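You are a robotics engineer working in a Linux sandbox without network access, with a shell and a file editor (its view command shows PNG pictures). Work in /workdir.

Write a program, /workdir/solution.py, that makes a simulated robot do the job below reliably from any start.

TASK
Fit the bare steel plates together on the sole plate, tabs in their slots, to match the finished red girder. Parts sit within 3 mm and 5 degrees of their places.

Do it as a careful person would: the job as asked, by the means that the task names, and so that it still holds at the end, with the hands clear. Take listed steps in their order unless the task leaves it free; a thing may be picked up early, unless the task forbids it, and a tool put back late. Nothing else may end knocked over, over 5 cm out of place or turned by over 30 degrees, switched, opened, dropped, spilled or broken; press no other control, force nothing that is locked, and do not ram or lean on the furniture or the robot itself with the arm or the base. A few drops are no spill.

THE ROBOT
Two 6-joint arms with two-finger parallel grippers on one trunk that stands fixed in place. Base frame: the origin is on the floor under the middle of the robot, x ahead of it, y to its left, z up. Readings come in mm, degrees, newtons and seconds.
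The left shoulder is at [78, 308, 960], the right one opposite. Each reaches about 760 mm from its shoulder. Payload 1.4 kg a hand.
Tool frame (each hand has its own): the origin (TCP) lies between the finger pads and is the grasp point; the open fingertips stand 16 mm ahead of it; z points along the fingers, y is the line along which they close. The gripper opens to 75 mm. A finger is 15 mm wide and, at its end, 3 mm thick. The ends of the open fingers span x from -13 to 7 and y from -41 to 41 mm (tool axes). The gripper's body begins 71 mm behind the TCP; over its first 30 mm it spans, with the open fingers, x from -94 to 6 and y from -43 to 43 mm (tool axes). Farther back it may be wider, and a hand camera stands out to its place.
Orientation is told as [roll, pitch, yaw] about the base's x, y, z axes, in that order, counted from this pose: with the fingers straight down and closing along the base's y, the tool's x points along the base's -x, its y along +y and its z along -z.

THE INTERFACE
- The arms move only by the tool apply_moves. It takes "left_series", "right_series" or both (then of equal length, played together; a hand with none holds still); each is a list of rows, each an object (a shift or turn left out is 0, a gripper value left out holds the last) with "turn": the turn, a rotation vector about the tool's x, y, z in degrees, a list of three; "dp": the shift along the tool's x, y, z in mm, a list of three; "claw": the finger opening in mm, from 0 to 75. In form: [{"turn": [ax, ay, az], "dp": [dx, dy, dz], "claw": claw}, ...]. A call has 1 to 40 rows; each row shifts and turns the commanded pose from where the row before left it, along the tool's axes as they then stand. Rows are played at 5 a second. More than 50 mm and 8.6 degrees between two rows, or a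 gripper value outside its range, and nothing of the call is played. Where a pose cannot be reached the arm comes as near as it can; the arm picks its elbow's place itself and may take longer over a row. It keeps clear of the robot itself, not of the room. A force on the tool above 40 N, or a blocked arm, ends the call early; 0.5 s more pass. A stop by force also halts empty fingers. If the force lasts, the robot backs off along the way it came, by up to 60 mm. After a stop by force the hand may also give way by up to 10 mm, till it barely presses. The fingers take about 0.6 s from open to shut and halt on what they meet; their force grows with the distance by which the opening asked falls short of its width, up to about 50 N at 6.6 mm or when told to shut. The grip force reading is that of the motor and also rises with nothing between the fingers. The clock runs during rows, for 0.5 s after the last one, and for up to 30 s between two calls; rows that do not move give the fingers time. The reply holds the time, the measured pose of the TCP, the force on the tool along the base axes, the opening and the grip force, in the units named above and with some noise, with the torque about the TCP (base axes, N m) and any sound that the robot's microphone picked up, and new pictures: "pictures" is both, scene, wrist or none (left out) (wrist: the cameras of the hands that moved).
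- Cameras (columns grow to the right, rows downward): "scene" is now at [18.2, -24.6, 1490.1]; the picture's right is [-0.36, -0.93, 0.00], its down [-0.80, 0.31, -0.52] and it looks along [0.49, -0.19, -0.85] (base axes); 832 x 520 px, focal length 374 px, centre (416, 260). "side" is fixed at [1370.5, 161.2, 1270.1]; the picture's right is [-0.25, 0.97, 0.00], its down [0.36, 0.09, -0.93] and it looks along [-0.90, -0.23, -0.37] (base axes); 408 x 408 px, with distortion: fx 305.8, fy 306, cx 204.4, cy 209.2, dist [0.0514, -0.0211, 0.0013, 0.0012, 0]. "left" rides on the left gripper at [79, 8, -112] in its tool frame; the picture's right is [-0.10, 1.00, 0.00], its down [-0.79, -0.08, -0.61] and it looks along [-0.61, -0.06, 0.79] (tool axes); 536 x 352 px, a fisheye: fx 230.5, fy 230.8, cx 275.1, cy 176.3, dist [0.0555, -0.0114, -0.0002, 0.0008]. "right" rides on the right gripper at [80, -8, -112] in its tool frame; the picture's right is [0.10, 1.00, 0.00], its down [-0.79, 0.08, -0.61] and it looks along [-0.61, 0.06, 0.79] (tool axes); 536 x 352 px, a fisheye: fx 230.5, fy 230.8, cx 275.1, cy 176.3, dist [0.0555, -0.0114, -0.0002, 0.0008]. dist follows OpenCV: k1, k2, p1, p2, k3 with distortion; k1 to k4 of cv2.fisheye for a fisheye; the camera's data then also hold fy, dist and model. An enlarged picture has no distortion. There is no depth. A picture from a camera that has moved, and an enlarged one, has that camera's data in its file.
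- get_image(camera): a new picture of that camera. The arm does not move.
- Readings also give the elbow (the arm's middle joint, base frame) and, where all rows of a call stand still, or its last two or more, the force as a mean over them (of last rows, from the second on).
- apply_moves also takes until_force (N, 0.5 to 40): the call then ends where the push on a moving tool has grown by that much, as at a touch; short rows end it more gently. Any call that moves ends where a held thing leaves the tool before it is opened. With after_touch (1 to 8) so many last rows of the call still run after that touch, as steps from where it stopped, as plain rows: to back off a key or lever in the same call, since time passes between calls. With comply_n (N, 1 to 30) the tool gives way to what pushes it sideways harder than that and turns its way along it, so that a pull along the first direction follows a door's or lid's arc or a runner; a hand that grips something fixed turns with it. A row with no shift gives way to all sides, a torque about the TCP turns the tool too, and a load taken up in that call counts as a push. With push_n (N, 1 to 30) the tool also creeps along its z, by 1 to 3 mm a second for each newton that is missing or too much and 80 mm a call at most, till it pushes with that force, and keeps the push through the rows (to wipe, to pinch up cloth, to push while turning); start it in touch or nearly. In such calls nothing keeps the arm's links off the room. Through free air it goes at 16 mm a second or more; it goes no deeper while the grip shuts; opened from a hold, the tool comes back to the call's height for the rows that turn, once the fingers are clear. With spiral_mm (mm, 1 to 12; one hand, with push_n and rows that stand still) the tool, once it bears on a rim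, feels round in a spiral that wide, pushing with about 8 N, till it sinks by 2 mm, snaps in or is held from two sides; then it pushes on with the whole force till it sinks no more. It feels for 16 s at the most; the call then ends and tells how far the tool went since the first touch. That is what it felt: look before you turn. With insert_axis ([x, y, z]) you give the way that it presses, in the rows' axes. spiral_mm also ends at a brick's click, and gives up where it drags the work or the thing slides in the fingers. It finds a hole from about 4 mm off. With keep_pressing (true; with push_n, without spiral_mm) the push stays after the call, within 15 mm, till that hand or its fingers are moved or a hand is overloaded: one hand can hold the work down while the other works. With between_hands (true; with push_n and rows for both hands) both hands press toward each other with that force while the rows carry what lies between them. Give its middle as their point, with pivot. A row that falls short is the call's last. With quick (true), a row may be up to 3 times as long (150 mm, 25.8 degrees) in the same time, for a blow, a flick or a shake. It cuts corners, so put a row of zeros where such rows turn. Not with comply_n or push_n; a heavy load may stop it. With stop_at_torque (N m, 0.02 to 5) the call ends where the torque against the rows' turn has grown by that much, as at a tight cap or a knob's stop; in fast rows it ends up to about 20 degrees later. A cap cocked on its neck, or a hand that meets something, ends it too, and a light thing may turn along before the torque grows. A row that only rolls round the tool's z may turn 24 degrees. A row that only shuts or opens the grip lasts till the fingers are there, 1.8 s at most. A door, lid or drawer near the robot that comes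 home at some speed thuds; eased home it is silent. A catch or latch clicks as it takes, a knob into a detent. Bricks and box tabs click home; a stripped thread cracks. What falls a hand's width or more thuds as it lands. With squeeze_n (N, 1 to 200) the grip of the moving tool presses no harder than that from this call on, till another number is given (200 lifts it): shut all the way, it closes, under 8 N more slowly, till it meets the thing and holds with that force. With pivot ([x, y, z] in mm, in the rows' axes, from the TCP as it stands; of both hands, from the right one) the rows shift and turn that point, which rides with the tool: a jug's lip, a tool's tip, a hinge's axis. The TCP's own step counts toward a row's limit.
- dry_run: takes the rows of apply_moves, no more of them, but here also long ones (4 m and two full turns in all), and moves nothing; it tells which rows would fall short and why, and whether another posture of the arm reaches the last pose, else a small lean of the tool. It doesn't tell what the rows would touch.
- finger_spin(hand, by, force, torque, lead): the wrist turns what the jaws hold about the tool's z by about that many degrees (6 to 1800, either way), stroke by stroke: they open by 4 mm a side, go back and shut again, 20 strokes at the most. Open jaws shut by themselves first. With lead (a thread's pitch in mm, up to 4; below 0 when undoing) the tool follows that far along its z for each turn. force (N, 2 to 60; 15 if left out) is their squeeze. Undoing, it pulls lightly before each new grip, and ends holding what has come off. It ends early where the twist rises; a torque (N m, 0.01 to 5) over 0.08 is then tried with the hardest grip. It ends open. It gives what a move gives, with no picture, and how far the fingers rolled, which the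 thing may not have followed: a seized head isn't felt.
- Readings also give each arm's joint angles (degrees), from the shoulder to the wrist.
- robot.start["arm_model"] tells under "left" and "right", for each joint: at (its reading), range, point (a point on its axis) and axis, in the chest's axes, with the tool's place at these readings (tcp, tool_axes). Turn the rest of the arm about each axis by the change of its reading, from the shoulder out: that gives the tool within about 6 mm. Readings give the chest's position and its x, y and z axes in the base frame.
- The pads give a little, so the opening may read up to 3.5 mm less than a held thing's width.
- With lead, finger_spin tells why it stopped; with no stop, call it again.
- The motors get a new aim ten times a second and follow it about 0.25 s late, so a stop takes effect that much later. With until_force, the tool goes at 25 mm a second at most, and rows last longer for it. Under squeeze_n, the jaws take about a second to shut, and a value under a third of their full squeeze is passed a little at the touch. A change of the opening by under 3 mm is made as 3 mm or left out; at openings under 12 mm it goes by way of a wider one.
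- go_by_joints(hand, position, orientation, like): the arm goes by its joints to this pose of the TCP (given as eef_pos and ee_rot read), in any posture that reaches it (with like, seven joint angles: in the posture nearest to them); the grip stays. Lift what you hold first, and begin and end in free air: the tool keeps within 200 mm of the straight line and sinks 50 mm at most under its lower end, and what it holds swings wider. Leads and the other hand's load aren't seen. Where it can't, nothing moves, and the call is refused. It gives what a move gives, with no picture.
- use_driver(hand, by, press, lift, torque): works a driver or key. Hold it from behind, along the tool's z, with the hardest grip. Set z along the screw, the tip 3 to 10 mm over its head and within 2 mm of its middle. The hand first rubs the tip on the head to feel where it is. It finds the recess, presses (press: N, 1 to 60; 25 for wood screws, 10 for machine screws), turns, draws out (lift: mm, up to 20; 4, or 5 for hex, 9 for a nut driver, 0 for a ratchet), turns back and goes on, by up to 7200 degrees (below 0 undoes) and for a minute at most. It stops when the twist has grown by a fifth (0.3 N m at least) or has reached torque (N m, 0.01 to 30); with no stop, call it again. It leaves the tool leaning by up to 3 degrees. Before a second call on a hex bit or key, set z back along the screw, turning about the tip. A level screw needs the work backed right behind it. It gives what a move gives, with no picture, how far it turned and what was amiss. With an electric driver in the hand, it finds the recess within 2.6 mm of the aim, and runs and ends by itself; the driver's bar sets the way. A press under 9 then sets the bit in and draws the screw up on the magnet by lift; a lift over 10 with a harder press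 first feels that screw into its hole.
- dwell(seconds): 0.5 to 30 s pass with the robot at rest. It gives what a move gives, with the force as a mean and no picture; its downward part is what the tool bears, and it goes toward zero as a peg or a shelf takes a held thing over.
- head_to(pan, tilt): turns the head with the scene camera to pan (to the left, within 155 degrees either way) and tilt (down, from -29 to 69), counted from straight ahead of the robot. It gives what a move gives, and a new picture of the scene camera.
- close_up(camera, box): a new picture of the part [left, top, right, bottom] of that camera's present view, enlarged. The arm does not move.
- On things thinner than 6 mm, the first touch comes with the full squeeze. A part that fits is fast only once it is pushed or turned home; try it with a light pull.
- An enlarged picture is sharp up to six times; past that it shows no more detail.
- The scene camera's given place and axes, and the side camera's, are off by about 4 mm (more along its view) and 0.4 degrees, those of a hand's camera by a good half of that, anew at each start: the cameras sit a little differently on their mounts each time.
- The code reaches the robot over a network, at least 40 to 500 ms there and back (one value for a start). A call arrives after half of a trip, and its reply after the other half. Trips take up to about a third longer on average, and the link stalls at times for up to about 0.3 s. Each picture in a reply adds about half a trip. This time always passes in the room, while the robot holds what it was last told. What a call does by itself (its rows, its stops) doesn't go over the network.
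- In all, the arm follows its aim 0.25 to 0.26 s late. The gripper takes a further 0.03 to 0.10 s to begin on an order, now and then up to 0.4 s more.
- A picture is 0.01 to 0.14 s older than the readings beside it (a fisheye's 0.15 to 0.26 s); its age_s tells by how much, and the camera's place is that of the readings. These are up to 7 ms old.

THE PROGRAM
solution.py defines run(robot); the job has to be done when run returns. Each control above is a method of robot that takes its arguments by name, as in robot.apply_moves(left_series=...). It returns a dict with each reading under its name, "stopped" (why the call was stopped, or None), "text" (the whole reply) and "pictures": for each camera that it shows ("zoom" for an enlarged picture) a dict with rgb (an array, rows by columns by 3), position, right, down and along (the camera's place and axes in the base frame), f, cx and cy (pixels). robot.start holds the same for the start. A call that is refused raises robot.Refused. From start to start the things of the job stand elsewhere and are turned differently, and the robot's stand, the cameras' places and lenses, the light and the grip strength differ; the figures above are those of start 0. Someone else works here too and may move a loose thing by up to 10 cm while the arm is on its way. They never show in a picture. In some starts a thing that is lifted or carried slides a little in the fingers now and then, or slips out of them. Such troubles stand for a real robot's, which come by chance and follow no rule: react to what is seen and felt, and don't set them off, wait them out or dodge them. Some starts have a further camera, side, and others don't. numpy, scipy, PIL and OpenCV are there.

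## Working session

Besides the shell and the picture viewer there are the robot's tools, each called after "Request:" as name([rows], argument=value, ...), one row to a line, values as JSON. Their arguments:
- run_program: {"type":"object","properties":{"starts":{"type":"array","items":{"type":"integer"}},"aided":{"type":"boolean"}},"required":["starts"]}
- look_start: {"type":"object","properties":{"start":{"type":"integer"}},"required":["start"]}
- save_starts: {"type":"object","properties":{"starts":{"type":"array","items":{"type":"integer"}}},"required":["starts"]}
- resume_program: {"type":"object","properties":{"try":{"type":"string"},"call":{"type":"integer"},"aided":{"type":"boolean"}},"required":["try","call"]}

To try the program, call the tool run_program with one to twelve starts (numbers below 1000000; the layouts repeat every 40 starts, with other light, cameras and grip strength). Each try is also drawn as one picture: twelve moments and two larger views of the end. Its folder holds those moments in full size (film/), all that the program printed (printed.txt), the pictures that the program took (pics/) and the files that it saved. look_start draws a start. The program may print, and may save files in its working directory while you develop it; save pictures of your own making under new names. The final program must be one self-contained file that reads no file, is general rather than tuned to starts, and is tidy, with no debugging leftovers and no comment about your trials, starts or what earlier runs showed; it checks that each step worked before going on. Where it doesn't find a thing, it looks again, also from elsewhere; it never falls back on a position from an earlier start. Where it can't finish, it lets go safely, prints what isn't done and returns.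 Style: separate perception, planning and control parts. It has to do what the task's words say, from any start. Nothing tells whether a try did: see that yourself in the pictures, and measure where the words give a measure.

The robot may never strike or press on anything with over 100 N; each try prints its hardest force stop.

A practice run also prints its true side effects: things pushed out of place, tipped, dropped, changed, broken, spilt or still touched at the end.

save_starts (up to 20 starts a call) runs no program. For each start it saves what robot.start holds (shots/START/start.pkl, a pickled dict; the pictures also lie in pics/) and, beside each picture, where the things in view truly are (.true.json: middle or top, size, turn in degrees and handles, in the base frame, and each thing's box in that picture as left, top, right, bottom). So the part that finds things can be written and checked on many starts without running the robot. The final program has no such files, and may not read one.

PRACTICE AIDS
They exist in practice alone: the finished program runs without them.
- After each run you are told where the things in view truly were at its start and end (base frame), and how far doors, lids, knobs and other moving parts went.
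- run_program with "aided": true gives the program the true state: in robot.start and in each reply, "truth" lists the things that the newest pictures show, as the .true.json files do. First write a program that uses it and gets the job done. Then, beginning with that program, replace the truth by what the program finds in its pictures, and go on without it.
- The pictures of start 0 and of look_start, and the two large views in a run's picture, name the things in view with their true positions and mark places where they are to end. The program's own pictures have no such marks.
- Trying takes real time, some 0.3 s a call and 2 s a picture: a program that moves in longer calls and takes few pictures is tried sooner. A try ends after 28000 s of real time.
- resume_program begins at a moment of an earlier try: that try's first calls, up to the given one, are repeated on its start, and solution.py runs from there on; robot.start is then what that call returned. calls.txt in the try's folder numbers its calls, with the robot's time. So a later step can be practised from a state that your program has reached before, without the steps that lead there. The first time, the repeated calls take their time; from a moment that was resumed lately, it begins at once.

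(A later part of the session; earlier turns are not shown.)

```bash
cd /workdir && cat src/00_head.py src/10_shapes.py
```

```text
"""Builds a tab-and-slot girder from loose steel plates with two soft arms.

Perception fits the edges of plate models to the pictures of the head and hand
cameras, planning chooses arms, grasps and paths, and control servoes each
plate into its slots and checks the result.
"""
import copy
import functools
import itertools

import cv2
import numpy as np
from scipy import ndimage
from scipy.optimize import linear_sum_assignment
from scipy.spatial.transform import Rotation

# ---------------------------------------------------------------------------
# Geometry (millimetres and degrees; poses are 4 x 4 matrices)
# ---------------------------------------------------------------------------

UP = np.array([0.0, 0.0, 1.0])
FINGERS_DOWN = np.diag([-1.0, 1.0, -1.0, 1.0])


def unit(vector):
    return vector / np.maximum(np.linalg.norm(vector, axis=-1, keepdims=True), 1e-12)


def pose(position=(0, 0, 0), turn=(0, 0, 0)):
    """The pose with this position and rotation vector."""
    matrix = np.eye(4)
    matrix[:3, :3] = cv2.Rodrigues(np.radians(np.asarray(turn, float)))[0]
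    matrix[:3, 3] = position
    return matrix


def poses(twists):
    """The poses for many rows of a position and a rotation vector."""
    matrices = np.tile(np.eye(4), (len(twists), 1, 1))
    matrices[:, :3, :3] = Rotation.from_rotvec(twists[:, 3:], degrees=True).as_matrix()
    matrices[:, :3, 3] = twists[:, :3]
    return matrices


def lattice(spans, steps):
    """All the rows whose entries run from minus their span to plus it, in these steps."""
    counts = np.floor(np.divide(spans, steps) + 1e-6).astype(int)
    return (np.indices(2 * counts + 1).reshape(len(counts), -1).T - counts) * np.asarray(steps, float)


def level_pose(x, y, z, yaw=0.0):
    return pose((x, y, z), (0, 0, yaw))


def inverse(matrix):
    result = np.eye(4)
    result[:3, :3] = matrix[:3, :3].T
    result[:3, 3] = -matrix[:3, :3].T @ matrix[:3, 3]
    return result


def twist(matrix):
    """Position and rotation vector of a pose, as six numbers."""
    return np.r_[matrix[:3, 3], Rotation.from_matrix(matrix[:3, :3]).as_rotvec(degrees=True)]


def offset(origin, target):
    """Where target lies in the axes of origin, as a twist."""
    return twist(inverse(origin) @ target)


def apply(matrix, points):
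    return np.asarray(points, float) @ matrix[:3, :3].T + matrix[:3, 3]


def yaw_of(matrix):
    return float(np.degrees(np.arctan2(matrix[1, 0], matrix[0, 0])))


def tilt_of(matrix):
    return float(np.degrees(np.arccos(np.clip(matrix[2, 2], -1, 1))))


def raised(matrix, height):
    return pose(UP * height) @ matrix


def between(start, end, share):
    """The pose that lies this share of the straight way from start to end."""
    result = start @ pose(turn=offset(start, end)[3:] * share)
    result[:3, 3] += (end[:3, 3] - start[:3, 3]) * share
    return result


def wrapped(angle, period=360.0):
    return (angle + period / 2) % period - period / 2


def level_hull(points):
    """The points that span the hull of them all as seen from above, counter-clockwise."""
    return points[cv2.convexHull(points[:, :2].astype(np.float32), returnPoints=False)[:, 0]]


def evenly_along(line, count):
    lengths = np.r_[0, np.cumsum(np.linalg.norm(np.diff(line, axis=0), axis=1))]
    return np.array([np.interp(np.linspace(0, lengths[-1], count), lengths, column) for column in line.T]).T


# ---------------------------------------------------------------------------
# Models of the plates and their racks
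# ---------------------------------------------------------------------------

GAUGE = 6.0
SLOT = 7.0
CHAMFER = 2.0
TAB_CHAMFER = 1.5
RAIL_HEIGHT = 20.0
UPRIGHT = pose(turn=(90, 0, 0))


class Prism:
    """A counter-clockwise outline with holes, extruded along its frame's z."""

    CELL = 0.5
    RIM = 30.0

    def __init__(self, outline, holes, thickness, frame):
        self.loops = [np.array(outline, float)] + [np.array(hole, float)[::-1] for hole in holes]
        self.frame, self.half = frame, thickness / 2
        self.low = np.r_[self.loops[0].min(0), -self.half]
        self.high = np.r_[self.loops[0].max(0), self.half]
        self.is_box = len(outline) == 4 and not holes
        self.corner = self.low[:2] - self.RIM
        size = np.ceil((self.high[:2] + self.RIM - self.corner) / self.CELL).astype(int)
        across, along = np.meshgrid(*[self.corner[i] + (np.arange(size[i]) + 0.5) * self.CELL for i in (0, 1)],
                                    indexing="ij")
        solid = np.zeros(size, bool)
        for loop in self.loops:
            for a, b in zip(loop, np.roll(loop, -1, 0)):
                if a[1] != b[1]:
                    crossing = a[0] + (along - a[1]) * (b[0] - a[0]) / (b[1] - a[1])
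                    solid ^= ((a[1] > along) != (b[1] > along)) & (across < crossing)
        self.field = self.CELL * np.where(solid, 0.5 - ndimage.distance_transform_edt(solid),
                                          ndimage.distance_transform_edt(~solid) - 0.5)

    def moved(self, place):
        twin = copy.copy(self)
        twin.frame = place @ self.frame
        return twin

    def outline_distance(self, points):
        exact = (points[..., :2] - self.corner) / self.CELL
        inside = np.clip(exact, 0, np.array(self.field.shape) - 1)
        cells = inside.astype(int)
        return self.field[cells[..., 0], cells[..., 1]] + self.CELL * np.linalg.norm(exact - inside, axis=-1)

    def distance(self, points):
        """Signed distance of points that are given in the prism's frame."""
        flat, deep = self.outline_distance(points), np.abs(points[..., 2]) - self.half
        return np.hypot(np.maximum(flat, 0), np.maximum(deep, 0)) + np.minimum(np.maximum(flat, deep), 0)

    def edges(self):
        """Yields each sharp edge: its ends, and the normal and span of both its faces."""
        depth = UP * self.half
        for loop in self.loops:
            corners = np.c_[loop, np.zeros(len(loop))]
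            sides = np.roll(corners, -1, 0) - corners
            normals = unit(np.cross(sides, UP))
            for i, (corner, side, normal) in enumerate(zip(corners, sides, normals)):
                for sign in (1, -1):
                    yield (corner + sign * depth, corner + side + sign * depth,
                           sign * UP, -8 * normal, normal, -2 * sign * depth)
                if normal @ normals[i - 1] < 0.8:
                    yield corner - depth, corner + depth, normal, side, normals[i - 1], -sides[i - 1]


class Shape:
    """A rigid set of prisms, with points a millimetre apart along their edges."""

    def __init__(self, name, *prisms):
        self.name, self.prisms = name, prisms
        points, vectors, order = [], [], []
        for prism in prisms:
            for start, end, *faces in prism.edges():
                count = max(1, int(np.linalg.norm(end - start) - 1))
                steps = np.arange(count) - (count - 1) / 2
                points.append(apply(prism.frame, (start + end) / 2 + steps[:, None] * unit(end - start)))
                vectors.append(np.tile(np.array([unit(end - start), *faces]) @ prism.frame[:3, :3].T, (count, 1, 1)))
                order.append(np.arange(count) - count // 2)
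        self.points, self.order = np.concatenate(points), np.concatenate(order)
        vectors = np.concatenate(vectors)
        self.tangents, self.normals, self.spans = vectors[:, 0], vectors[:, 1::2], vectors[:, 2::2]
        self.low, self.high = self.points.min(0), self.points.max(0)
        self.middle = (self.low + self.high) / 2
        self.outline = self.points[self.order % 8 == 0]
        self.frames = np.array([prism.frame for prism in prisms])

    def distance(self, points):
        return np.min([prism.distance(apply(inverse(prism.frame), points)) for prism in self.prisms], axis=0)


class Wire:
    """Bare lines that a camera sees from either side, to be fitted like a shape's edges."""

    prisms = ()

    def __init__(self, lines):
        pieces = [np.linspace(start, end, int(np.linalg.norm(end - start)) + 2)
                  for line in lines for start, end in zip(line, line[1:])]
        self.points = np.vstack([piece[1:-1] for piece in pieces])
        self.tangents = unit(np.vstack([piece[2:] - piece[1:-1] for piece in pieces]))
        self.order = np.arange(len(self.points))
        self.normals = np.tile([UP, -UP], (len(self.points), 1, 1))
        self.spans = 50 * (self.normals + 1)


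def rectangle(x, y, length, width):
    return [(x + i * length / 2, y + j * width / 2) for i, j in ((-1, -1), (1, -1), (1, 1), (-1, 1))]


def circle(x, y, diameter):
    angles = np.radians(np.arange(0, 360, 22.5))
    return list(zip(x + diameter / 2 * np.cos(angles), y + diameter / 2 * np.sin(angles)))


def tab(x, width, root, tip):
    """Corners of a chamfered tab, in counter-clockwise order."""
    way = np.sign(root - tip)
    flank = [(width / 2, root), (width / 2, tip + way * TAB_CHAMFER), (width / 2 - TAB_CHAMFER, tip)]
    return [(x - way * a, b) for a, b in flank] + [(x + way * a, b) for a, b in flank[::-1]]


def notch(x, mouth, end):
    """Corners of an open slot with a chamfered mouth, in counter-clockwise order."""
    way = np.sign(end - mouth)
    flank = [(SLOT / 2 + CHAMFER, mouth), (SLOT / 2, mouth + way * CHAMFER), (SLOT / 2, end)]
    return [(x - way * a, b) for a, b in flank] + [(x + way * a, b) for a, b in flank[::-1]]


def block(x, y, z, length, width, height, holes=()):
    return Prism(rectangle(0, 0, length, width), holes, height, pose((x, y, z + height / 2)))


def upright_plate(name, outline, holes=()):
    return Shape(name, Prism(outline, holes, GAUGE, UPRIGHT))


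def rack(name, length, width, rail_places, rail_length):
    rails = [block(x, y + side * 8, 8, rail_length, 8, RAIL_HEIGHT) for x, y in rail_places for side in (-1, 1)]
    return Shape(name, block(0, 0, 0, length, width, 8), *rails)


def fingertips(opening):
    """The outline of both fingertips in the tool frame, as the hand's camera sees it."""
    rim = np.array([(6, 15, -30), (6, 11.5, -22), (6, 7.5, -12), (6, 5.9, -2), (6, 3, 14), (6, 0, 14),
                    (-4.7, 0, 14), (-14.5, 0.3, 6), (-22, 0.5, -2), (-42, 1.4, -30)]) + (0, opening / 2, 0)
    return Wire([rim, rim * (1, -1, 1)])


SOLE = Shape("sole plate", block(0, 0, 0, 260, 110, 10,
                                 [rectangle(x, 0, 25, SLOT) for x in (-85, 85)]
                                 + [rectangle(x, y, SLOT, 21) for x in (-114, 114) for y in (-28, 28)]))
FLANGE = Shape("flange plate", block(0, 0, 0, 219, 58, GAUGE,
                                     [rectangle(x, 0, 19, SLOT) for x in (-30, 30)]
                                     + [rectangle(x, y, SLOT, 13) for x in (-80, 80) for y in (-16, 16)]))
WEB = upright_plate("web", [(-110, 9), *tab(-85, 24, 9, 0), *tab(85, 24, 9, 0), (110, 9), (110, 73),
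                            *notch(60, 73, 40.3), *tab(30, 18, 73, 78.4), *notch(0, 73, 40.3),
                            *tab(-30, 18, 73, 78.4), *notch(-60, 73, 40.3), (-110, 73)])
STIFFENER = upright_plate("stiffener", [(-50, 0), *notch(0, 0, 33), (50, 0), (50, 14),
                                        (28, 63.4), (-28, 63.4), (-50, 14)])
END_PLATE = upright_plate("end plate", [(-50, 9), *tab(-28, 20, 9, 0), *tab(28, 20, 9, 0), (50, 9), (50, 91),
                                        (-50, 91)], [circle(x, z, 14) for x in (-30, 30) for z in (30.7, 69)])
CLEAT = upright_plate("cleat", [(-28, 5.4), *tab(-16, 12, 5.4, 0), *tab(16, 12, 5.4, 0), (28, 5.4), (28, 57.4),
                                *notch(0, 57.4, 24.5), (-28, 57.4)], [circle(x, 41.4, 11) for x in (-17, 17)])
GUSSET = upright_plate("gusset", [(-35, 0), *notch(20, 0, 21), (36, 0), (36, 46), (7, 46), (-35, 7.5)])

PLATE_RACK = rack("plate rack", 124, 250, [(0, y) for y in range(-100, 101, 50)], 90)
CLEAT_RACK = rack("cleat rack", 110, 200, [(0, y) for y in range(-75, 76, 50)], 70)
WEB_RACK = rack("web rack", 250, 56, [(-85, 0), (85, 0)], 50)
BEARER = Shape("bearer", block(0, 0, 0, 180, 76, 8), *[block(x, 0, 8, 15, 72, 14) for x in (-55, 55)])

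NEWTONS = {WEB: 6.4, STIFFENER: 2.3, END_PLATE: 3.7, FLANGE: 5.6, CLEAT: 1.2, GUSSET: 1.1, SOLE: 21.3}
PLACES = ([(WEB, level_pose(0, 0, 1))]
          + [(STIFFENER, level_pose(x, 0, 10, 90)) for x in (0, -60, 60)]
          + [(FLANGE, level_pose(0, 0, 74))]
          + [(END_PLATE, level_pose(x, 0, 1, 90)) for x in (-114, 114)]
          + [(CLEAT, level_pose(80, 0, 74.6, 90)), (GUSSET, level_pose(60, 0, 80))]
          + [(CLEAT, level_pose(-80, 0, 74.6, 90)), (GUSSET, level_pose(-60, 0, 80, 180))])
SAMPLE = Shape("sample girder", *SOLE.prisms, *[shape.prisms[0].moved(place) for shape, place in PLACES])
STOCK = {PLATE_RACK: ([level_pose(0, y, 8) for y in range(-100, 101, 50)], [STIFFENER] * 3 + [END_PLATE] * 2),
         CLEAT_RACK: ([level_pose(0, y, 8) for y in range(-75, 76, 50)], [CLEAT, GUSSET] * 2),
         WEB_RACK: ([level_pose(0, 0, 8)], [WEB])}


class Node:
    """A frame that hangs on a parent frame, with or without a shape."""

    def __init__(self, shape=None, local=None, parent=None):
        self.shape, self.parent = shape, parent
        self.local = np.eye(4) if local is None else local

    @property
    def world(self):
        return self.local if self.parent is None else self.parent.world @ self.local

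    def corners(self, margin, headroom=0.0):
        """The corners of a box around the shape, in the world."""
        low, high = self.shape.low - margin, self.shape.high + margin + UP * headroom
        return apply(self.world, list(itertools.product(*zip(low, high))))

    def hang_on(self, parent):
        self.local = self.world if parent is None else inverse(parent.world) @ self.world
        self.parent = parent

    def rides_on(self, other):
        return self is other or (self.parent is not None and self.parent.rides_on(other))


def restore(places):
    for node, place in places.items():
        node.local = place
```

```bash
cd /workdir && cat src/20_vision.py src/25_scene.py
```

```text
# ---------------------------------------------------------------------------
# Perception: fitting model edges to pictures
# ---------------------------------------------------------------------------

DIRECTIONS = 12
GOOD_SUPPORT = 0.38
SURE_SUPPORT = 0.56


def edge_maps(image, spread):
    """For each of DIRECTIONS edge normals, how clear an edge lies near each pixel (0 to 1)."""
    dx, dy = cv2.Scharr(image, -1, 1, 0, scale=1 / 32), cv2.Scharr(image, -1, 0, 1, scale=1 / 32)
    xx, xy, yy = (dx * dx).mean(2), (dx * dy).mean(2), (dy * dy).mean(2)
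    strength = np.sqrt(xx + yy)
    ridge = np.maximum(strength - 0.8 * cv2.blur(strength, (7, 7)), 0)
    clarity = ridge ** 2 / (ridge ** 2 + 3.0)
    norm = np.hypot(xx - yy, 2 * xy) + 1e-6
    cos2, sin2 = (xx - yy) / norm, 2 * xy / norm
    disc = cv2.getStructuringElement(cv2.MORPH_ELLIPSE, (2 * spread + 1, 2 * spread + 1))
    maps = []
    for angle in np.arange(DIRECTIONS) * 2 * np.pi / DIRECTIONS:
        agreement = np.clip((cos2 * float(np.cos(angle)) + sin2 * float(np.sin(angle)) - 0.75) / 0.2, 0, 1)
        maps.append(cv2.blur(cv2.dilate(clarity * agreement, disc), (3, 3)))
    return np.array(maps)


def direction_bins(normals):
    return np.round(np.arctan2(normals[..., 1], normals[..., 0]) * DIRECTIONS / np.pi).astype(int) % DIRECTIONS


def camera_pose(picture):
    axes = np.array([picture["right"], picture["down"], picture["along"]], float).T
    return pose(picture["position"], Rotation.from_matrix(axes).as_rotvec(degrees=True))


class View:
    """A picture together with the frame of the camera that took it."""

    def __init__(self, picture, camera):
        self.camera = camera
        self.image = cv2.GaussianBlur(np.asarray(picture["rgb"], np.float32), (0, 0), 0.7)
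        self.size = np.array(self.image.shape[1::-1])
        self.focal = np.array([picture["f"], picture.get("fy", picture["f"])], float)
        self.centre = np.array([picture["cx"], picture["cy"]]) - 0.5
        self.fisheye = np.array(picture["dist"]) if picture.get("model") == "fisheye" else None
        self.usable = np.zeros(self.image.shape[:2], np.uint8)
        self.usable[3:-3, 3:-3] = 1
        if self.fisheye is not None:
            rows, columns = np.indices(self.usable.shape)
            self.usable[np.hypot(columns - self.centre[0], rows - self.centre[1]) > 0.47 * self.size[0]] = 0

    def pixels(self, points):
        """Projects points that are given in the camera's frame."""
        if self.fisheye is None:
            return points[..., :2] / np.maximum(points[..., 2:], 1e-3) * self.focal + self.centre
        radius = np.maximum(np.hypot(points[..., 0], points[..., 1]), 1e-9)
        angle = np.arctan2(radius, points[..., 2])
        bent = angle * np.polyval([*self.fisheye[::-1], 1], np.minimum(angle, 1.6) ** 2)
        return points[..., :2] * (bent / radius)[..., None] * self.focal + self.centre

    def project(self, points):
        return self.pixels(apply(inverse(self.camera.world), points))

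    def shows(self, pixels):
        cells = np.clip(np.round(pixels), 0, self.size - 1).astype(int)
        return self.usable[cells[..., 1], cells[..., 0]] > 0

    def box_around(self, points):
        """The part of the picture that shows these points, or None if it shows too little of them."""
        pixels = np.clip(self.project(points), 0, self.size)
        return np.r_[pixels.min(0), pixels.max(0)].astype(int).tolist() if np.ptp(pixels, axis=0).min() > 16 else None

    def hull_mask(self, pixels):
        hull = cv2.convexHull(np.clip(np.round(pixels), -1e4, 1e4).astype(np.int32))
        return cv2.fillConvexPoly(np.zeros_like(self.usable), hull, 1)

    def mask_out(self, points):
        """Leaves out the part of the picture that the hull of these points covers."""
        self.usable[self.hull_mask(self.project(points)) > 0] = 0

    def colours(self, pixels):
        pixels = pixels.astype(np.float32)
        return cv2.remap(self.image, pixels[..., 0], pixels[..., 1], cv2.INTER_CUBIC, borderMode=cv2.BORDER_REPLICATE)


class Blockers:
    """The solids of some bodies, which may hide points from a camera."""

    SKIN = 0.2

    def __init__(self, bodies):
        solid = [body for body in bodies if body.shape.prisms]
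        self.prisms = [prism for body in solid for prism in body.shape.prisms]
        self.into = np.linalg.inv(np.concatenate([np.zeros((0, 4, 4))] + [body.world @ body.shape.frames for body in solid]))
        self.low = np.reshape([prism.low + self.SKIN for prism in self.prisms], (-1, 3, 1))
        self.high = np.reshape([prism.high - self.SKIN for prism in self.prisms], (-1, 3, 1))

    def hide(self, eye, points):
        starts = self.into[:, :3, :3] @ points.T + self.into[:, :3, 3:]
        rays = self.into[:, :3, :3] @ (eye - points).T + 1e-9
        first, second = (self.low - starts) / rays, (self.high - starts) / rays
        enter = np.maximum(np.minimum(first, second).max(1), 0)
        leave = np.minimum(np.maximum(first, second).min(1), 1)
        hidden = np.zeros(len(points), bool)
        for i in np.flatnonzero((enter < leave).any(1)):
            crossing = (enter[i] < leave[i]) & ~hidden
            if not self.prisms[i].is_box:
                shares = np.linspace(enter[i, crossing], leave[i, crossing], 14)[..., None]
                probes = starts[i].T[crossing] + shares * rays[i].T[crossing]
                crossing[crossing] = (self.prisms[i].outline_distance(probes) < -0.3).any(0)
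            hidden |= crossing
        return hidden


class Contour:
    """The edge points of one body that a view should show, and the picture's edges near them."""

    def __init__(self, view, body, blockers, spacing=4.0):
        self.view, self.body = view, body
        shape = body.shape
        relative = inverse(view.camera.world) @ body.world
        facing = np.einsum("nfk,nk->nf", shape.normals, inverse(relative)[:3, 3] - shape.points) > 0
        index = np.flatnonzero(facing.any(1))
        pixels = view.pixels(apply(relative, shape.points[index]))
        along = view.pixels(apply(relative, shape.points[index] + shape.tangents[index])) - pixels
        stride = 2 ** np.clip(np.round(np.log2(spacing / (np.linalg.norm(along, axis=1) + 1e-6))), 0, 8)
        keep = view.shows(pixels) & (shape.order[index] % stride == 0) & (stride <= 8 * spacing)
        index, pixels, along = index[keep], pixels[keep], unit(along[keep])
        normals = np.c_[-along[:, 1], along[:, 0]]
        beyond = view.pixels(apply(relative, shape.points[index, None] + shape.spans[index])) - pixels[:, None]
        sliver = (facing[index] & (np.abs(np.einsum("nfk,nk->nf", beyond, normals)) < 2.0)).any(1)
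        keep = ~(sliver & facing[index].all(1))
        keep[keep] = ~blockers.hide(view.camera.world[:3, 3], apply(body.world, shape.points[index[keep]]))
        self.points, self.normals = shape.points[index[keep]], normals[keep]
        self.trust = np.where(sliver[keep], 0.4, 1.0)
        self.levels = self.merits = None

    def pixels(self):
        return self.view.project(apply(self.body.world, self.points))

    def find_edges(self, reach):
        """Notes the clearest edges of the picture within reach pixels across each point."""
        steps = np.arange(-reach - 1.5, reach + 1.75, 0.5)
        pixels = self.pixels()
        line = pixels[:, None] + steps[:, None] * self.normals[:, None]
        aside = self.normals[:, None, ::-1] * (1.3, -1.3)
        profile = sum(self.view.colours(line + side * aside) for side in (-1, 0, 1)) / 3
        slope = np.sqrt(((profile[:, 3:] - profile[:, :-3]) ** 2).mean(2)) / 1.5
        before, here, after = slope[:, :-2], slope[:, 1:-1], slope[:, 2:]
        peaks = np.where((here > before) & (here >= after) & (here > 1.8), here, 0)
        shift = (steps[1:-4] + 0.75) + 0.25 * (after - before) / np.maximum(2 * here - before - after, 1e-3)
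        best = np.argsort(-peaks, axis=1)[:, :4]
        strength = np.take_along_axis(peaks, best, 1)
        self.levels = (pixels * self.normals).sum(1)[:, None] + np.take_along_axis(shift * (peaks > 0), best, 1)
        self.merits = strength ** 2 / (strength ** 2 + 12.0)

    def match(self, tolerance):
        """Each point's distance to its likeliest edge in pixels, and how well the two agree (0 to 1)."""
        gaps = self.levels - (self.pixels() * self.normals).sum(1)[:, None]
        agreement = self.merits / (1 + (gaps / tolerance) ** 2) ** 2
        best = agreement.argmax(1)[:, None]
        return np.take_along_axis(gaps, best, 1)[:, 0], np.take_along_axis(agreement, best, 1)[:, 0]

    def jacobian(self, nodes):
        """How each point moves across its edge as each of the nodes shifts and turns."""
        points = apply(self.body.world, self.points)
        nudged = self.view.project(points[:, None] + 0.01 * np.eye(3)) - self.view.project(points)[:, None]
        slope = np.einsum("nak,nk->na", nudged, self.normals) / 0.01
        columns = []
        for node in nodes:
            sign = int(self.body.rides_on(node)) - int(self.view.camera.rides_on(node))
            local = sign * slope @ node.world[:3, :3]
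            columns += [local, np.radians(np.cross(apply(inverse(node.world), points), local))]
        return np.hstack(columns)


def contours_of(views, bodies, blockers, spacing=4.0):
    blockers = Blockers(blockers)
    found = [Contour(view, body, blockers, spacing) for view in views for body in bodies]
    return [contour for contour in found if len(contour.points)]


def search(views, bodies, blockers, node, moves, spread=2):
    """Tries the moves (poses) on a frame, and makes the one that lays the bodies' edges best on the pictures'."""
    scores = np.zeros(len(moves))
    for view in views:
        contours = contours_of([view], bodies, blockers, spacing=6)
        if not contours:
            continue
        points = np.vstack([apply(inverse(node.world) @ contour.body.world, contour.points) for contour in contours])
        bins = direction_bins(np.vstack([contour.normals for contour in contours]))
        stride = len(points) // 400 + 1
        points, bins = points[::stride].astype(np.float32), bins[::stride]
        seen_moves = np.linalg.inv(moves) if view.camera.rides_on(node) else moves
        into = (inverse(view.camera.world) @ node.world @ seen_moves).astype(np.float32)
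        maps = edge_maps(view.image, spread)
        maps[:, view.usable == 0] = maps.mean()
        for batch in np.array_split(np.arange(len(moves)), len(moves) // 500 + 1):
            pixels = view.pixels(points @ np.swapaxes(into[batch, :3, :3], 1, 2) + into[batch, None, :3, 3])
            cells = np.clip(np.round(pixels), 0, view.size - 1).astype(int)
            scores[batch] += stride * maps[bins, cells[..., 1], cells[..., 0]].sum(1)
    if scores.any():
        node.local = node.local @ moves[scores.argmax()]


class Fit:
    """Moves frames until the bodies' edges lie on those of the pictures.

    doubts maps each frame that may move to the standard deviations of its six
    coordinates; they count from expected, or else from where the frame is now.
    """

    def __init__(self, views, bodies, blockers, doubts, reaches=(8, 4, 2), expected=None):
        self.nodes = list(doubts)
        self.expected = [(expected or {}).get(node, node.local) for node in self.nodes]
        self.stiffness = np.array([doubts[node] for node in self.nodes], float).ravel() ** -2
        self.information = np.diag(self.stiffness)
        for stage, reach in enumerate(reaches):
            if stage in (0, len(reaches) - 1):
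                self.contours = contours_of(views, bodies, blockers)
            for contour in self.contours:
                contour.find_edges(reach + 1)
            if self.nodes and self.contours:
                jacobian = np.vstack([contour.jacobian(self.nodes) for contour in self.contours])
                for share in (0.9, 0.8, 0.7, 0.6, 0.5):
                    self.improve(jacobian, reach * share)

    def improve(self, jacobian, tolerance):
        gaps, weights = np.hstack([contour.match(tolerance) for contour in self.contours])
        weights = weights * np.hstack([contour.trust for contour in self.contours]) / tolerance ** 2
        strain = np.hstack([offset(node.local, start) for node, start in zip(self.nodes, self.expected)])
        self.information = jacobian.T @ (jacobian * weights[:, None]) + np.diag(self.stiffness)
        step = np.linalg.solve(self.information, jacobian.T @ (weights * gaps) + self.stiffness * strain)
        for node, move in zip(self.nodes, step.reshape(-1, 6)):
            node.local = node.local @ pose(move[:3], move[3:])

    def chosen(self, bodies, view):
        return [contour for contour in self.contours
                if (bodies is None or contour.body in bodies) and view in (None, contour.view)]

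    def count(self, bodies=None, view=None):
        return sum(float(contour.trust.sum()) for contour in self.chosen(bodies, view))

    def support(self, bodies=None, view=None):
        """The share of the edge points, of some bodies or in one view if named, that lie on an edge."""
        hits = sum(float((contour.match(1.6)[1] * contour.trust).sum()) for contour in self.chosen(bodies, view))
        return hits / (self.count(bodies, view) + 3.0)


def refit(views, plate, bodies, shift, turn):
    """Fits a plate anew, searching by so many millimetres and degrees if that fits clearly better.

    Gives the support, or None if too little of the plate shows.
    """
    def fitted():
        fit = Fit(views, [plate], bodies, {plate: (1, 1, 0.7, 2, 1, 2)}, (4, 3, 2))
        return fit.support(), plate.local

    if Fit(views, [plate], bodies, {}, (2,)).count() < 60:
        return None
    trials = [fitted()]
    turns = poses(lattice((0, 0, 0, turn, turn / 2, turn), turn / 8))
    shifts = poses(lattice((shift, shift, shift, 0, 0, 0), shift / 6))
    for order in ((turns, shifts), (shifts, turns)):
        plate.local = trials[0][1]
        for moves in order:
            search(views, [plate], bodies, plate, moves)
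        trials.append(fitted())
    support, plate.local = max(trials, key=lambda trial: trial[0] + 0.07 * (trial is trials[0]))
    DBG('   refit',plate.shape.name,offset(trials[0][1],plate.local),*['%.2f'%t[0] for t in trials])
    return support


class Scene:
    """What is known of the bench: its outline, the sole plate, the fixtures and the loose plates."""

    def __init__(self, outline, sole, fixtures, plates):
        self.outline, self.sole, self.fixtures, self.plates = outline, sole, fixtures, plates
        self.bench_height = sole.local[2, 3]

    def bodies(self, *left_out):
        return [body for body in (self.sole, *self.fixtures, *self.plates) if body not in left_out]

    def landmarks(self, support=None):
        """A support with all that stands on it, or else all that is on the bench."""
        supports = [support] if support else [self.sole, *self.fixtures]
        return [body for body in self.bodies() if any(body.rides_on(support) for support in supports)]
```

```bash
cd /workdir && cat src/30_survey.py src/35_hand_eye.py
```

```text
# ---------------------------------------------------------------------------
# Perception: the head camera's survey of the bench
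# ---------------------------------------------------------------------------

USUAL_BENCH_HEIGHT = 740.0
HEAD_POSES = [(0, 56), (-18, 52), (18, 52), (0, 66), (0, 44)]
SLIDING = (10, 10, 0.001, 0.001, 0.001, 3)


class Trouble(Exception):
    """A step did not work out."""


class Overview:
    """A picture of the whole bench, with a mask of the things on it that are not yet accounted for."""

    def __init__(self, view, height):
        self.view, self.height = view, height
        red, green, blue = np.log(cv2.GaussianBlur(view.image, (0, 0), 0.7) + 5).transpose(2, 0, 1)
        tint = green - red - np.percentile((green - red) * (green > blue), 92)
        labels = ndimage.label(ndimage.binary_opening((tint > -0.09) & (green > blue - 0.05), iterations=2))[0]
        top = np.argwhere(labels == np.argmax(np.bincount(labels.ravel(), minlength=2)[1:]) + 1)
        self.inside = cv2.erode(view.hull_mask(top[:, ::-1]), np.ones((7, 7))) > 0
        self.bench = self.inside & (tint > -0.09)
        self.red = tint < -0.6
        self.things = ndimage.binary_fill_holes(self.inside & ~self.bench)
        self.edges = edge_maps(view.image, 1)

    def cells(self, points):
        cells = np.clip(np.round(self.view.project(points)), 0, self.view.size - 1).astype(int)
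        return cells[..., 1], cells[..., 0]

    def spots(self, mask, height=0.0):
        """The points of a grid on the bench over which, at this height, the picture shows the mask."""
        grid = lattice((550, 900, 0), 5) + (650, 0, self.height)
        return grid[mask[self.cells(grid + UP * height)]]

    def outline(self):
        return level_hull(self.spots(self.inside))

    def account_for(self, body):
        for prism in body.shape.prisms:
            corners = list(itertools.product(*zip(prism.low - 2, prism.high + 2)))
            self.things &= self.view.hull_mask(self.view.project(apply(body.world @ prism.frame, corners))) == 0

    def find(self, shape, rest, mask, turn_range=180):
        """The likeliest pose, and its score, of a shape that stands on the bench like rest, anywhere in the mask."""
        upper = np.flatnonzero((shape.normals @ rest[2, :3] > 0.7).any(1))
        corners = level_hull(apply(rest, shape.points[upper]))
        upper = upper[::len(upper) // 250 + 1]
        points, tangents = apply(rest, shape.points[upper]), shape.tangents[upper] @ rest[:3, :3].T
        rim = evenly_along(np.vstack([corners, corners[:1]]), 41)
        rim, outward = (rim[1:] + rim[:-1]) / 2, unit(np.cross(np.diff(rim, axis=0), UP))
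        spots = self.spots(mask, rim[:, 2].mean())
        best, best_score = None, 0.0
        for yaw in range(0, turn_range, 3):
            turn = level_pose(0, 0, 0, yaw)
            inner = apply(turn, rim - 6 * outward)
            here = spots[mask[self.cells(spots[:, None] + inner[::5])].mean(1) > 0.8, None]
            if len(here):
                edge = here + apply(turn, points)
                along = self.view.project(edge + apply(turn, tangents)) - self.view.project(edge)
                scores = (self.edges[(direction_bins(along[..., ::-1] * (-1, 1)), *self.cells(edge))].mean(1)
                          + 0.5 * self.bench[self.cells(here + apply(turn, rim + 10 * outward))].mean(1)
                          - (~mask[self.cells(here + inner)]).mean(1) - 0.5 * (~mask[self.cells(edge)]).mean(1))
                if scores.max() > best_score:
                    best, best_score = pose(here[scores.argmax(), 0]) @ turn @ rest, scores.max()
        return best, best_score


class Surveyor:
    """Finds the things on the bench with the head camera."""

    def __init__(self, robot):
        self.robot = robot
        self.camera, self.sole_view = Node(), None

    def overview(self, head_pose, height):
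        picture = self.robot.head_to(pan=head_pose[0], tilt=head_pose[1])["pictures"]["scene"]
        self.camera = Node(local=self.camera.local, parent=Node(local=camera_pose(picture)))
        return Overview(View(picture, self.camera), height)

    def close_view(self, overview, body, headroom):
        """An enlarged picture of the body and of the room over it."""
        box = overview.view.box_around(body.corners(22, headroom))
        if box is None:
            raise Trouble(f"the {body.shape.name} is not in sight")
        return View(self.robot.close_up(camera="scene", box=box)["pictures"]["zoom"], self.camera)

    def survey(self):
        """Finds everything, looking again from other head poses if need be."""
        for head_pose in HEAD_POSES:
            try:
                return self.scene_in(self.overview(head_pose, USUAL_BENCH_HEIGHT))
            except Trouble as trouble:
                print(f"Looking again: {trouble}.")
        raise Trouble("the things for the job were not all found")

    def scene_in(self, overview):
        bench = Node(local=pose(UP * overview.height))
        found, views = {}, {}
        for shape in (SAMPLE, SOLE, PLATE_RACK, CLEAT_RACK, FLANGE, WEB_RACK):
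            rest = pose(UP * (BEARER.high[2] if shape is FLANGE else 0))
            place, _ = overview.find(shape, rest, overview.red if shape is SAMPLE else overview.things)
            if place is None:
                raise Trouble(f"the {shape.name} is not in sight")
            found[shape] = body = Node(shape, inverse(bench.local) @ place, bench)
            overview.account_for(body)
            views[shape] = view = self.close_view(overview, body, 50)
            search([view], [body], [body], body, poses(lattice((8, 8, 0, 0, 0, 4), 1)))
            Fit([view], [body], [body], {body: SLIDING}, (5, 3, 2))
        bodies = list(found.values())
        doubts = {body: SLIDING for body in bodies}
        doubts |= {bench: (1e-3, 1e-3, 10, 1e-4, 1e-4, 1e-4), self.camera: (4, 4, 6, 0.4, 0.4, 0.4)}
        Fit(views.values(), bodies, bodies, doubts, (4, 3, 2))

        plates = [plate for shape in STOCK for plate in self.stock_of(found[shape], views[shape])]
        fit = Fit(views.values(), bodies + plates, bodies + plates, {}, (2,))
        DBG(*['%.2f'%fit.support([b]) for b in bodies+plates])
        for body in bodies + plates:
            if fit.support([body]) < GOOD_SUPPORT:
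                raise Trouble(f"the {body.shape.name} is not clearly seen")

        flange, view = found[FLANGE], views[FLANGE]
        bearer = Node(BEARER, raised(flange.local, -BEARER.high[2]), bench)
        view.mask_out(flange.corners(1.5))
        for _ in range(2):
            search([view], [bearer], [bearer], bearer, poses(lattice((24, 24, 0, 0, 0, 10), 1)))
        Fit([view], [bearer], [bearer, *bodies], {bearer: SLIDING}, (4, 3, 2))
        for body in (*bodies, bearer):
            body.hang_on(None)
        flange.hang_on(bearer)
        overview.height = bench.local[2, 3]
        fixtures = [found[shape] for shape in (*STOCK, SAMPLE)] + [bearer]
        return Scene(overview.outline(), found[SOLE], fixtures, plates + [flange])

    @staticmethod
    def stock_of(rack, view):
        """Tells which plate stands in each of the rack's slots, and which way round."""
        def trial(shape, place):
            plate = Node(shape, place, rack)
            search([view], [plate], [rack, plate], plate, poses(lattice((10, 1, 0, 0, 0, 0), 1)))
            fit = Fit([view], [plate], [rack, plate], {plate: (3, 1, 0.01, 2, 0.01, 1)}, (3, 2))
            return fit.support(), plate

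        slots, shapes = STOCK[rack.shape]
        trials = [{shape: max((trial(shape, slot @ level_pose(0, 0, 0, yaw)) for yaw in (0, 180)[:1 + (shape is GUSSET)]),
                              key=lambda result: result[0]) for shape in set(shapes)} for slot in slots]
        DBG(*['/'.join('%.2f'%t[s][0] for s in sorted(t,key=lambda s:s.name)) for t in trials])
        rows, columns = linear_sum_assignment([[-results[shape][0] for shape in shapes] for results in trials])
        return [trials[row][shapes[column]][1] for row, column in zip(rows, columns)]

    def update(self, scene, plates):
        """Finds the sole plate and these plates anew, and gives those that are not found."""
        missing = [scene.sole, *plates]
        for head_pose in HEAD_POSES[:3]:
            overview = self.overview(head_pose, scene.bench_height)
            Fit([overview.view], scene.fixtures, scene.bodies(), {self.camera: (0.5, 0.5, 0.5, 0.2, 0.2, 0.2)}, (3, 2))
            for body in scene.bodies(*missing):
                overview.account_for(body)
            views = {}
            for body in list(missing):
                support = body.parent or body
                if support not in views:
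                    views[support] = self.close_view(overview, support, 120 if support is scene.sole else 50)
                if self.confirm(views[support], body, scene):
                    missing.remove(body)
                    overview.account_for(body)
            missing = [body for body in missing if not self.recover(overview, body, scene)]
            if not missing:
                break
        return missing

    def confirm(self, view, body, scene):
        """Fits a body near where it is thought to be, and leaves it as it was if it is not there."""
        before, group = body.local, scene.landmarks(body)
        search([view], group, scene.bodies(), body, poses(lattice((10, 10, 0, 0, 0, 6), 1)))
        doubt = SLIDING if body is scene.sole else (3, 3, 0.5, 2, 1, 3)
        fit = Fit([view], group, scene.bodies(), {body: doubt}, (5, 3, 2))
        DBG('   confirm',body.shape.name,offset(before,body.local),'%.2f'%fit.support())
        if fit.support() < 0.48:
            body.local = before
        elif body is scene.sole:
            self.sole_view = view
        return body.local is not before

    def recover(self, overview, body, scene):
        """Looks all over the bench for a body that is not where it was."""
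        before = body.parent, body.local
        place, _ = overview.find(body.shape, np.eye(4), overview.things, 360 if body.shape is GUSSET else 180)
        if place is not None:
            body.parent, body.local = None, min(equivalents(body.shape, place), key=lambda p: travel(body.world, p))
            if self.confirm(self.close_view(overview, body, 120 if body is scene.sole else 0), body, scene):
                for part in scene.landmarks(body):
                    overview.account_for(part)
                return True
        body.parent, body.local = before
        return False


# ---------------------------------------------------------------------------
# Perception: the hand cameras
# ---------------------------------------------------------------------------

FINGER_BOX = [185, 70, 365, 250]
LOAD_BOX = [195, 20, 355, 180]


def calibrate_mount(view, opening):
    """Shifts a hand camera on its mount until the fingertips are where it sees them."""
    fingers = [Node(fingertips(opening), parent=view.camera.parent)]
    given = view.camera.local
    search([view], fingers, [], view.camera, poses(lattice((6, 7, 7, 0, 0, 0), 1)), spread=3)
    fit = Fit([view], fingers, [], {view.camera: (3, 3, 3, 0.05, 0.05, 0.2)}, (8, 5, 3, 2), {view.camera: given})
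    return fit.support()


def mask_fingers(view, opening):
    tool, half = view.camera.parent.world, opening / 2
    for side in (1, -1):
        for corners in ([(7, -1, 16), (7, 4.5, 16), (-26, -1, 0), (7, 9.5, -12)],
                        [(-26, -1, 0), (7, 9.5, -12), (-94, -2, -50), (7, 30, -46), (7, 30, -70), (7, -2, -70)]):
            view.mask_out(apply(tool, (np.array(corners) + (0, half, 0)) * (1, side, 1)))
    view.mask_out(apply(tool, [(6, y, z) for y in (-50, 50) for z in (-62, -140)]))


def mask_other_hand(view, tool, opening):
    spheres = hand_spheres(opening)
    for part in (spheres[spheres[:, 0] < 10], spheres[spheres[:, 0] > 10]):
        box = part[:, None, :3] + (part[:, None, 3:] + 1) * np.vstack([np.eye(3), -np.eye(3)])
        view.mask_out(apply(tool, box.reshape(-1, 3)))


def locate_hand(view, bodies, doubt, support=None):
    """Moves the hand's frame, and a loose support a little, to where the hand's camera sees the bodies.

    doubt holds the standard deviations of the hand's twist. Gives whether the picture
    bears the result out; if not, the frames are left as they were.
    """
    hand, mount = view.camera.parent, view.camera.local
    still = [body for body in bodies if not body.rides_on(hand)]
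    near = [body for body in still if support is None or body.rides_on(support)]
    doubts = {hand: doubt} | ({support: (0.5, 0.5, 0.05, 1e-3, 1e-3, 0.15)} if support else {})
    expected = {node: node.local for node in doubts}
    swing = 1 + max(doubt[3:])
    turns = still, (0, 0, 0, swing, swing, swing), (1, 1, 1, 0.7, 0.7, 1.4), 2
    shifts = near, (12, 12, 12, 0, 0, 0), (1.2, 1.2, 2, 1, 1, 1), 1
    far_shifts = still, (12, 12, 12, 0, 0, 0), 2, 3
    both = still, (8, 8, 8, swing, swing, swing), (8, 8, 8, 1.5, 1.5, 3), 4
    stages = [[], [shifts], [turns], [shifts], [far_shifts], [shifts], [both, turns], [shifts]]
    fewest = 1 if max(doubt[:3]) < 3.5 else 6
    best_rating, best = GOOD_SUPPORT, expected
    for stage, searches in enumerate(stages):
        if stage >= fewest and best_rating > SURE_SUPPORT:
            break
        refining = searches == [shifts]
        restore(expected | ({hand: hand.local} if refining else {}))
        for guides, spans, steps, spread in searches:
            search([view], guides, bodies, hand, mount @ poses(lattice(spans, steps)) @ inverse(mount), spread)
        fit = Fit([view], still, bodies, doubts, (4, 3, 2) if refining else (6, 4, 3, 2), expected)
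        DBG(view.n,'  look',wrapped(desc(hand.local)-desc(expected[hand])),offset(expected[support],support.local)[[0,1,2,5]] if support else '','%.2f %.2f'%(fit.support(),fit.support(near)),int(fit.count()),int(fit.count(near)))
        ratings = [fit.support(), fit.support(near if fit.count(near) > 60 else None)]
        if min(ratings) > GOOD_SUPPORT and np.mean(ratings) > best_rating:
            best_rating, best = np.mean(ratings), {node: node.local for node in doubts}
    restore(best)
    return best is not expected


def locate_load(views, plate, bodies, margin):
    """Finds how a plate sits in the fingers, and gives the views' mean support.

    That it has slid far is believed only if it raises that support by the margin.
    """
    def fitted():
        fit = Fit(views, [plate], bodies, {plate: (2, 1, 2, 1, 2, 1)}, (5, 3, 2))
        return [fit.support(view=view) for view in views], plate.local

    def slides(span, step):
        pads = inverse(plate.local) @ pose((0, 0, 8))
        return pads @ poses(lattice((span, 0, span, 0, span, 0), step)) @ inverse(pads)

    views = [view for view in views if Fit([view], [plate], bodies, {}, (2,)).count() > 25]
    if not views:
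        return 0.0
    before = plate.local
    trials = [fitted()]
    for guides in [views] + [[view] for view in views[::-1]]:
        if min(max(trials, key=lambda trial: np.mean(trial[0]))[0]) < 0.5:
            plate.local = before
            search(guides, [plate], bodies, plate, slides(21, 1.5), spread=3)
            search(guides, [plate], bodies, plate, slides(3, 0.5))
            trials.append(fitted())
    supports, plate.local = max(trials, key=lambda trial: np.mean(trial[0]) + margin * (trial is trials[0]))
    DBG('   inhand',offset(before,plate.local),[np.round(t[0],2).tolist() for t in trials])
    return np.mean(supports)
```

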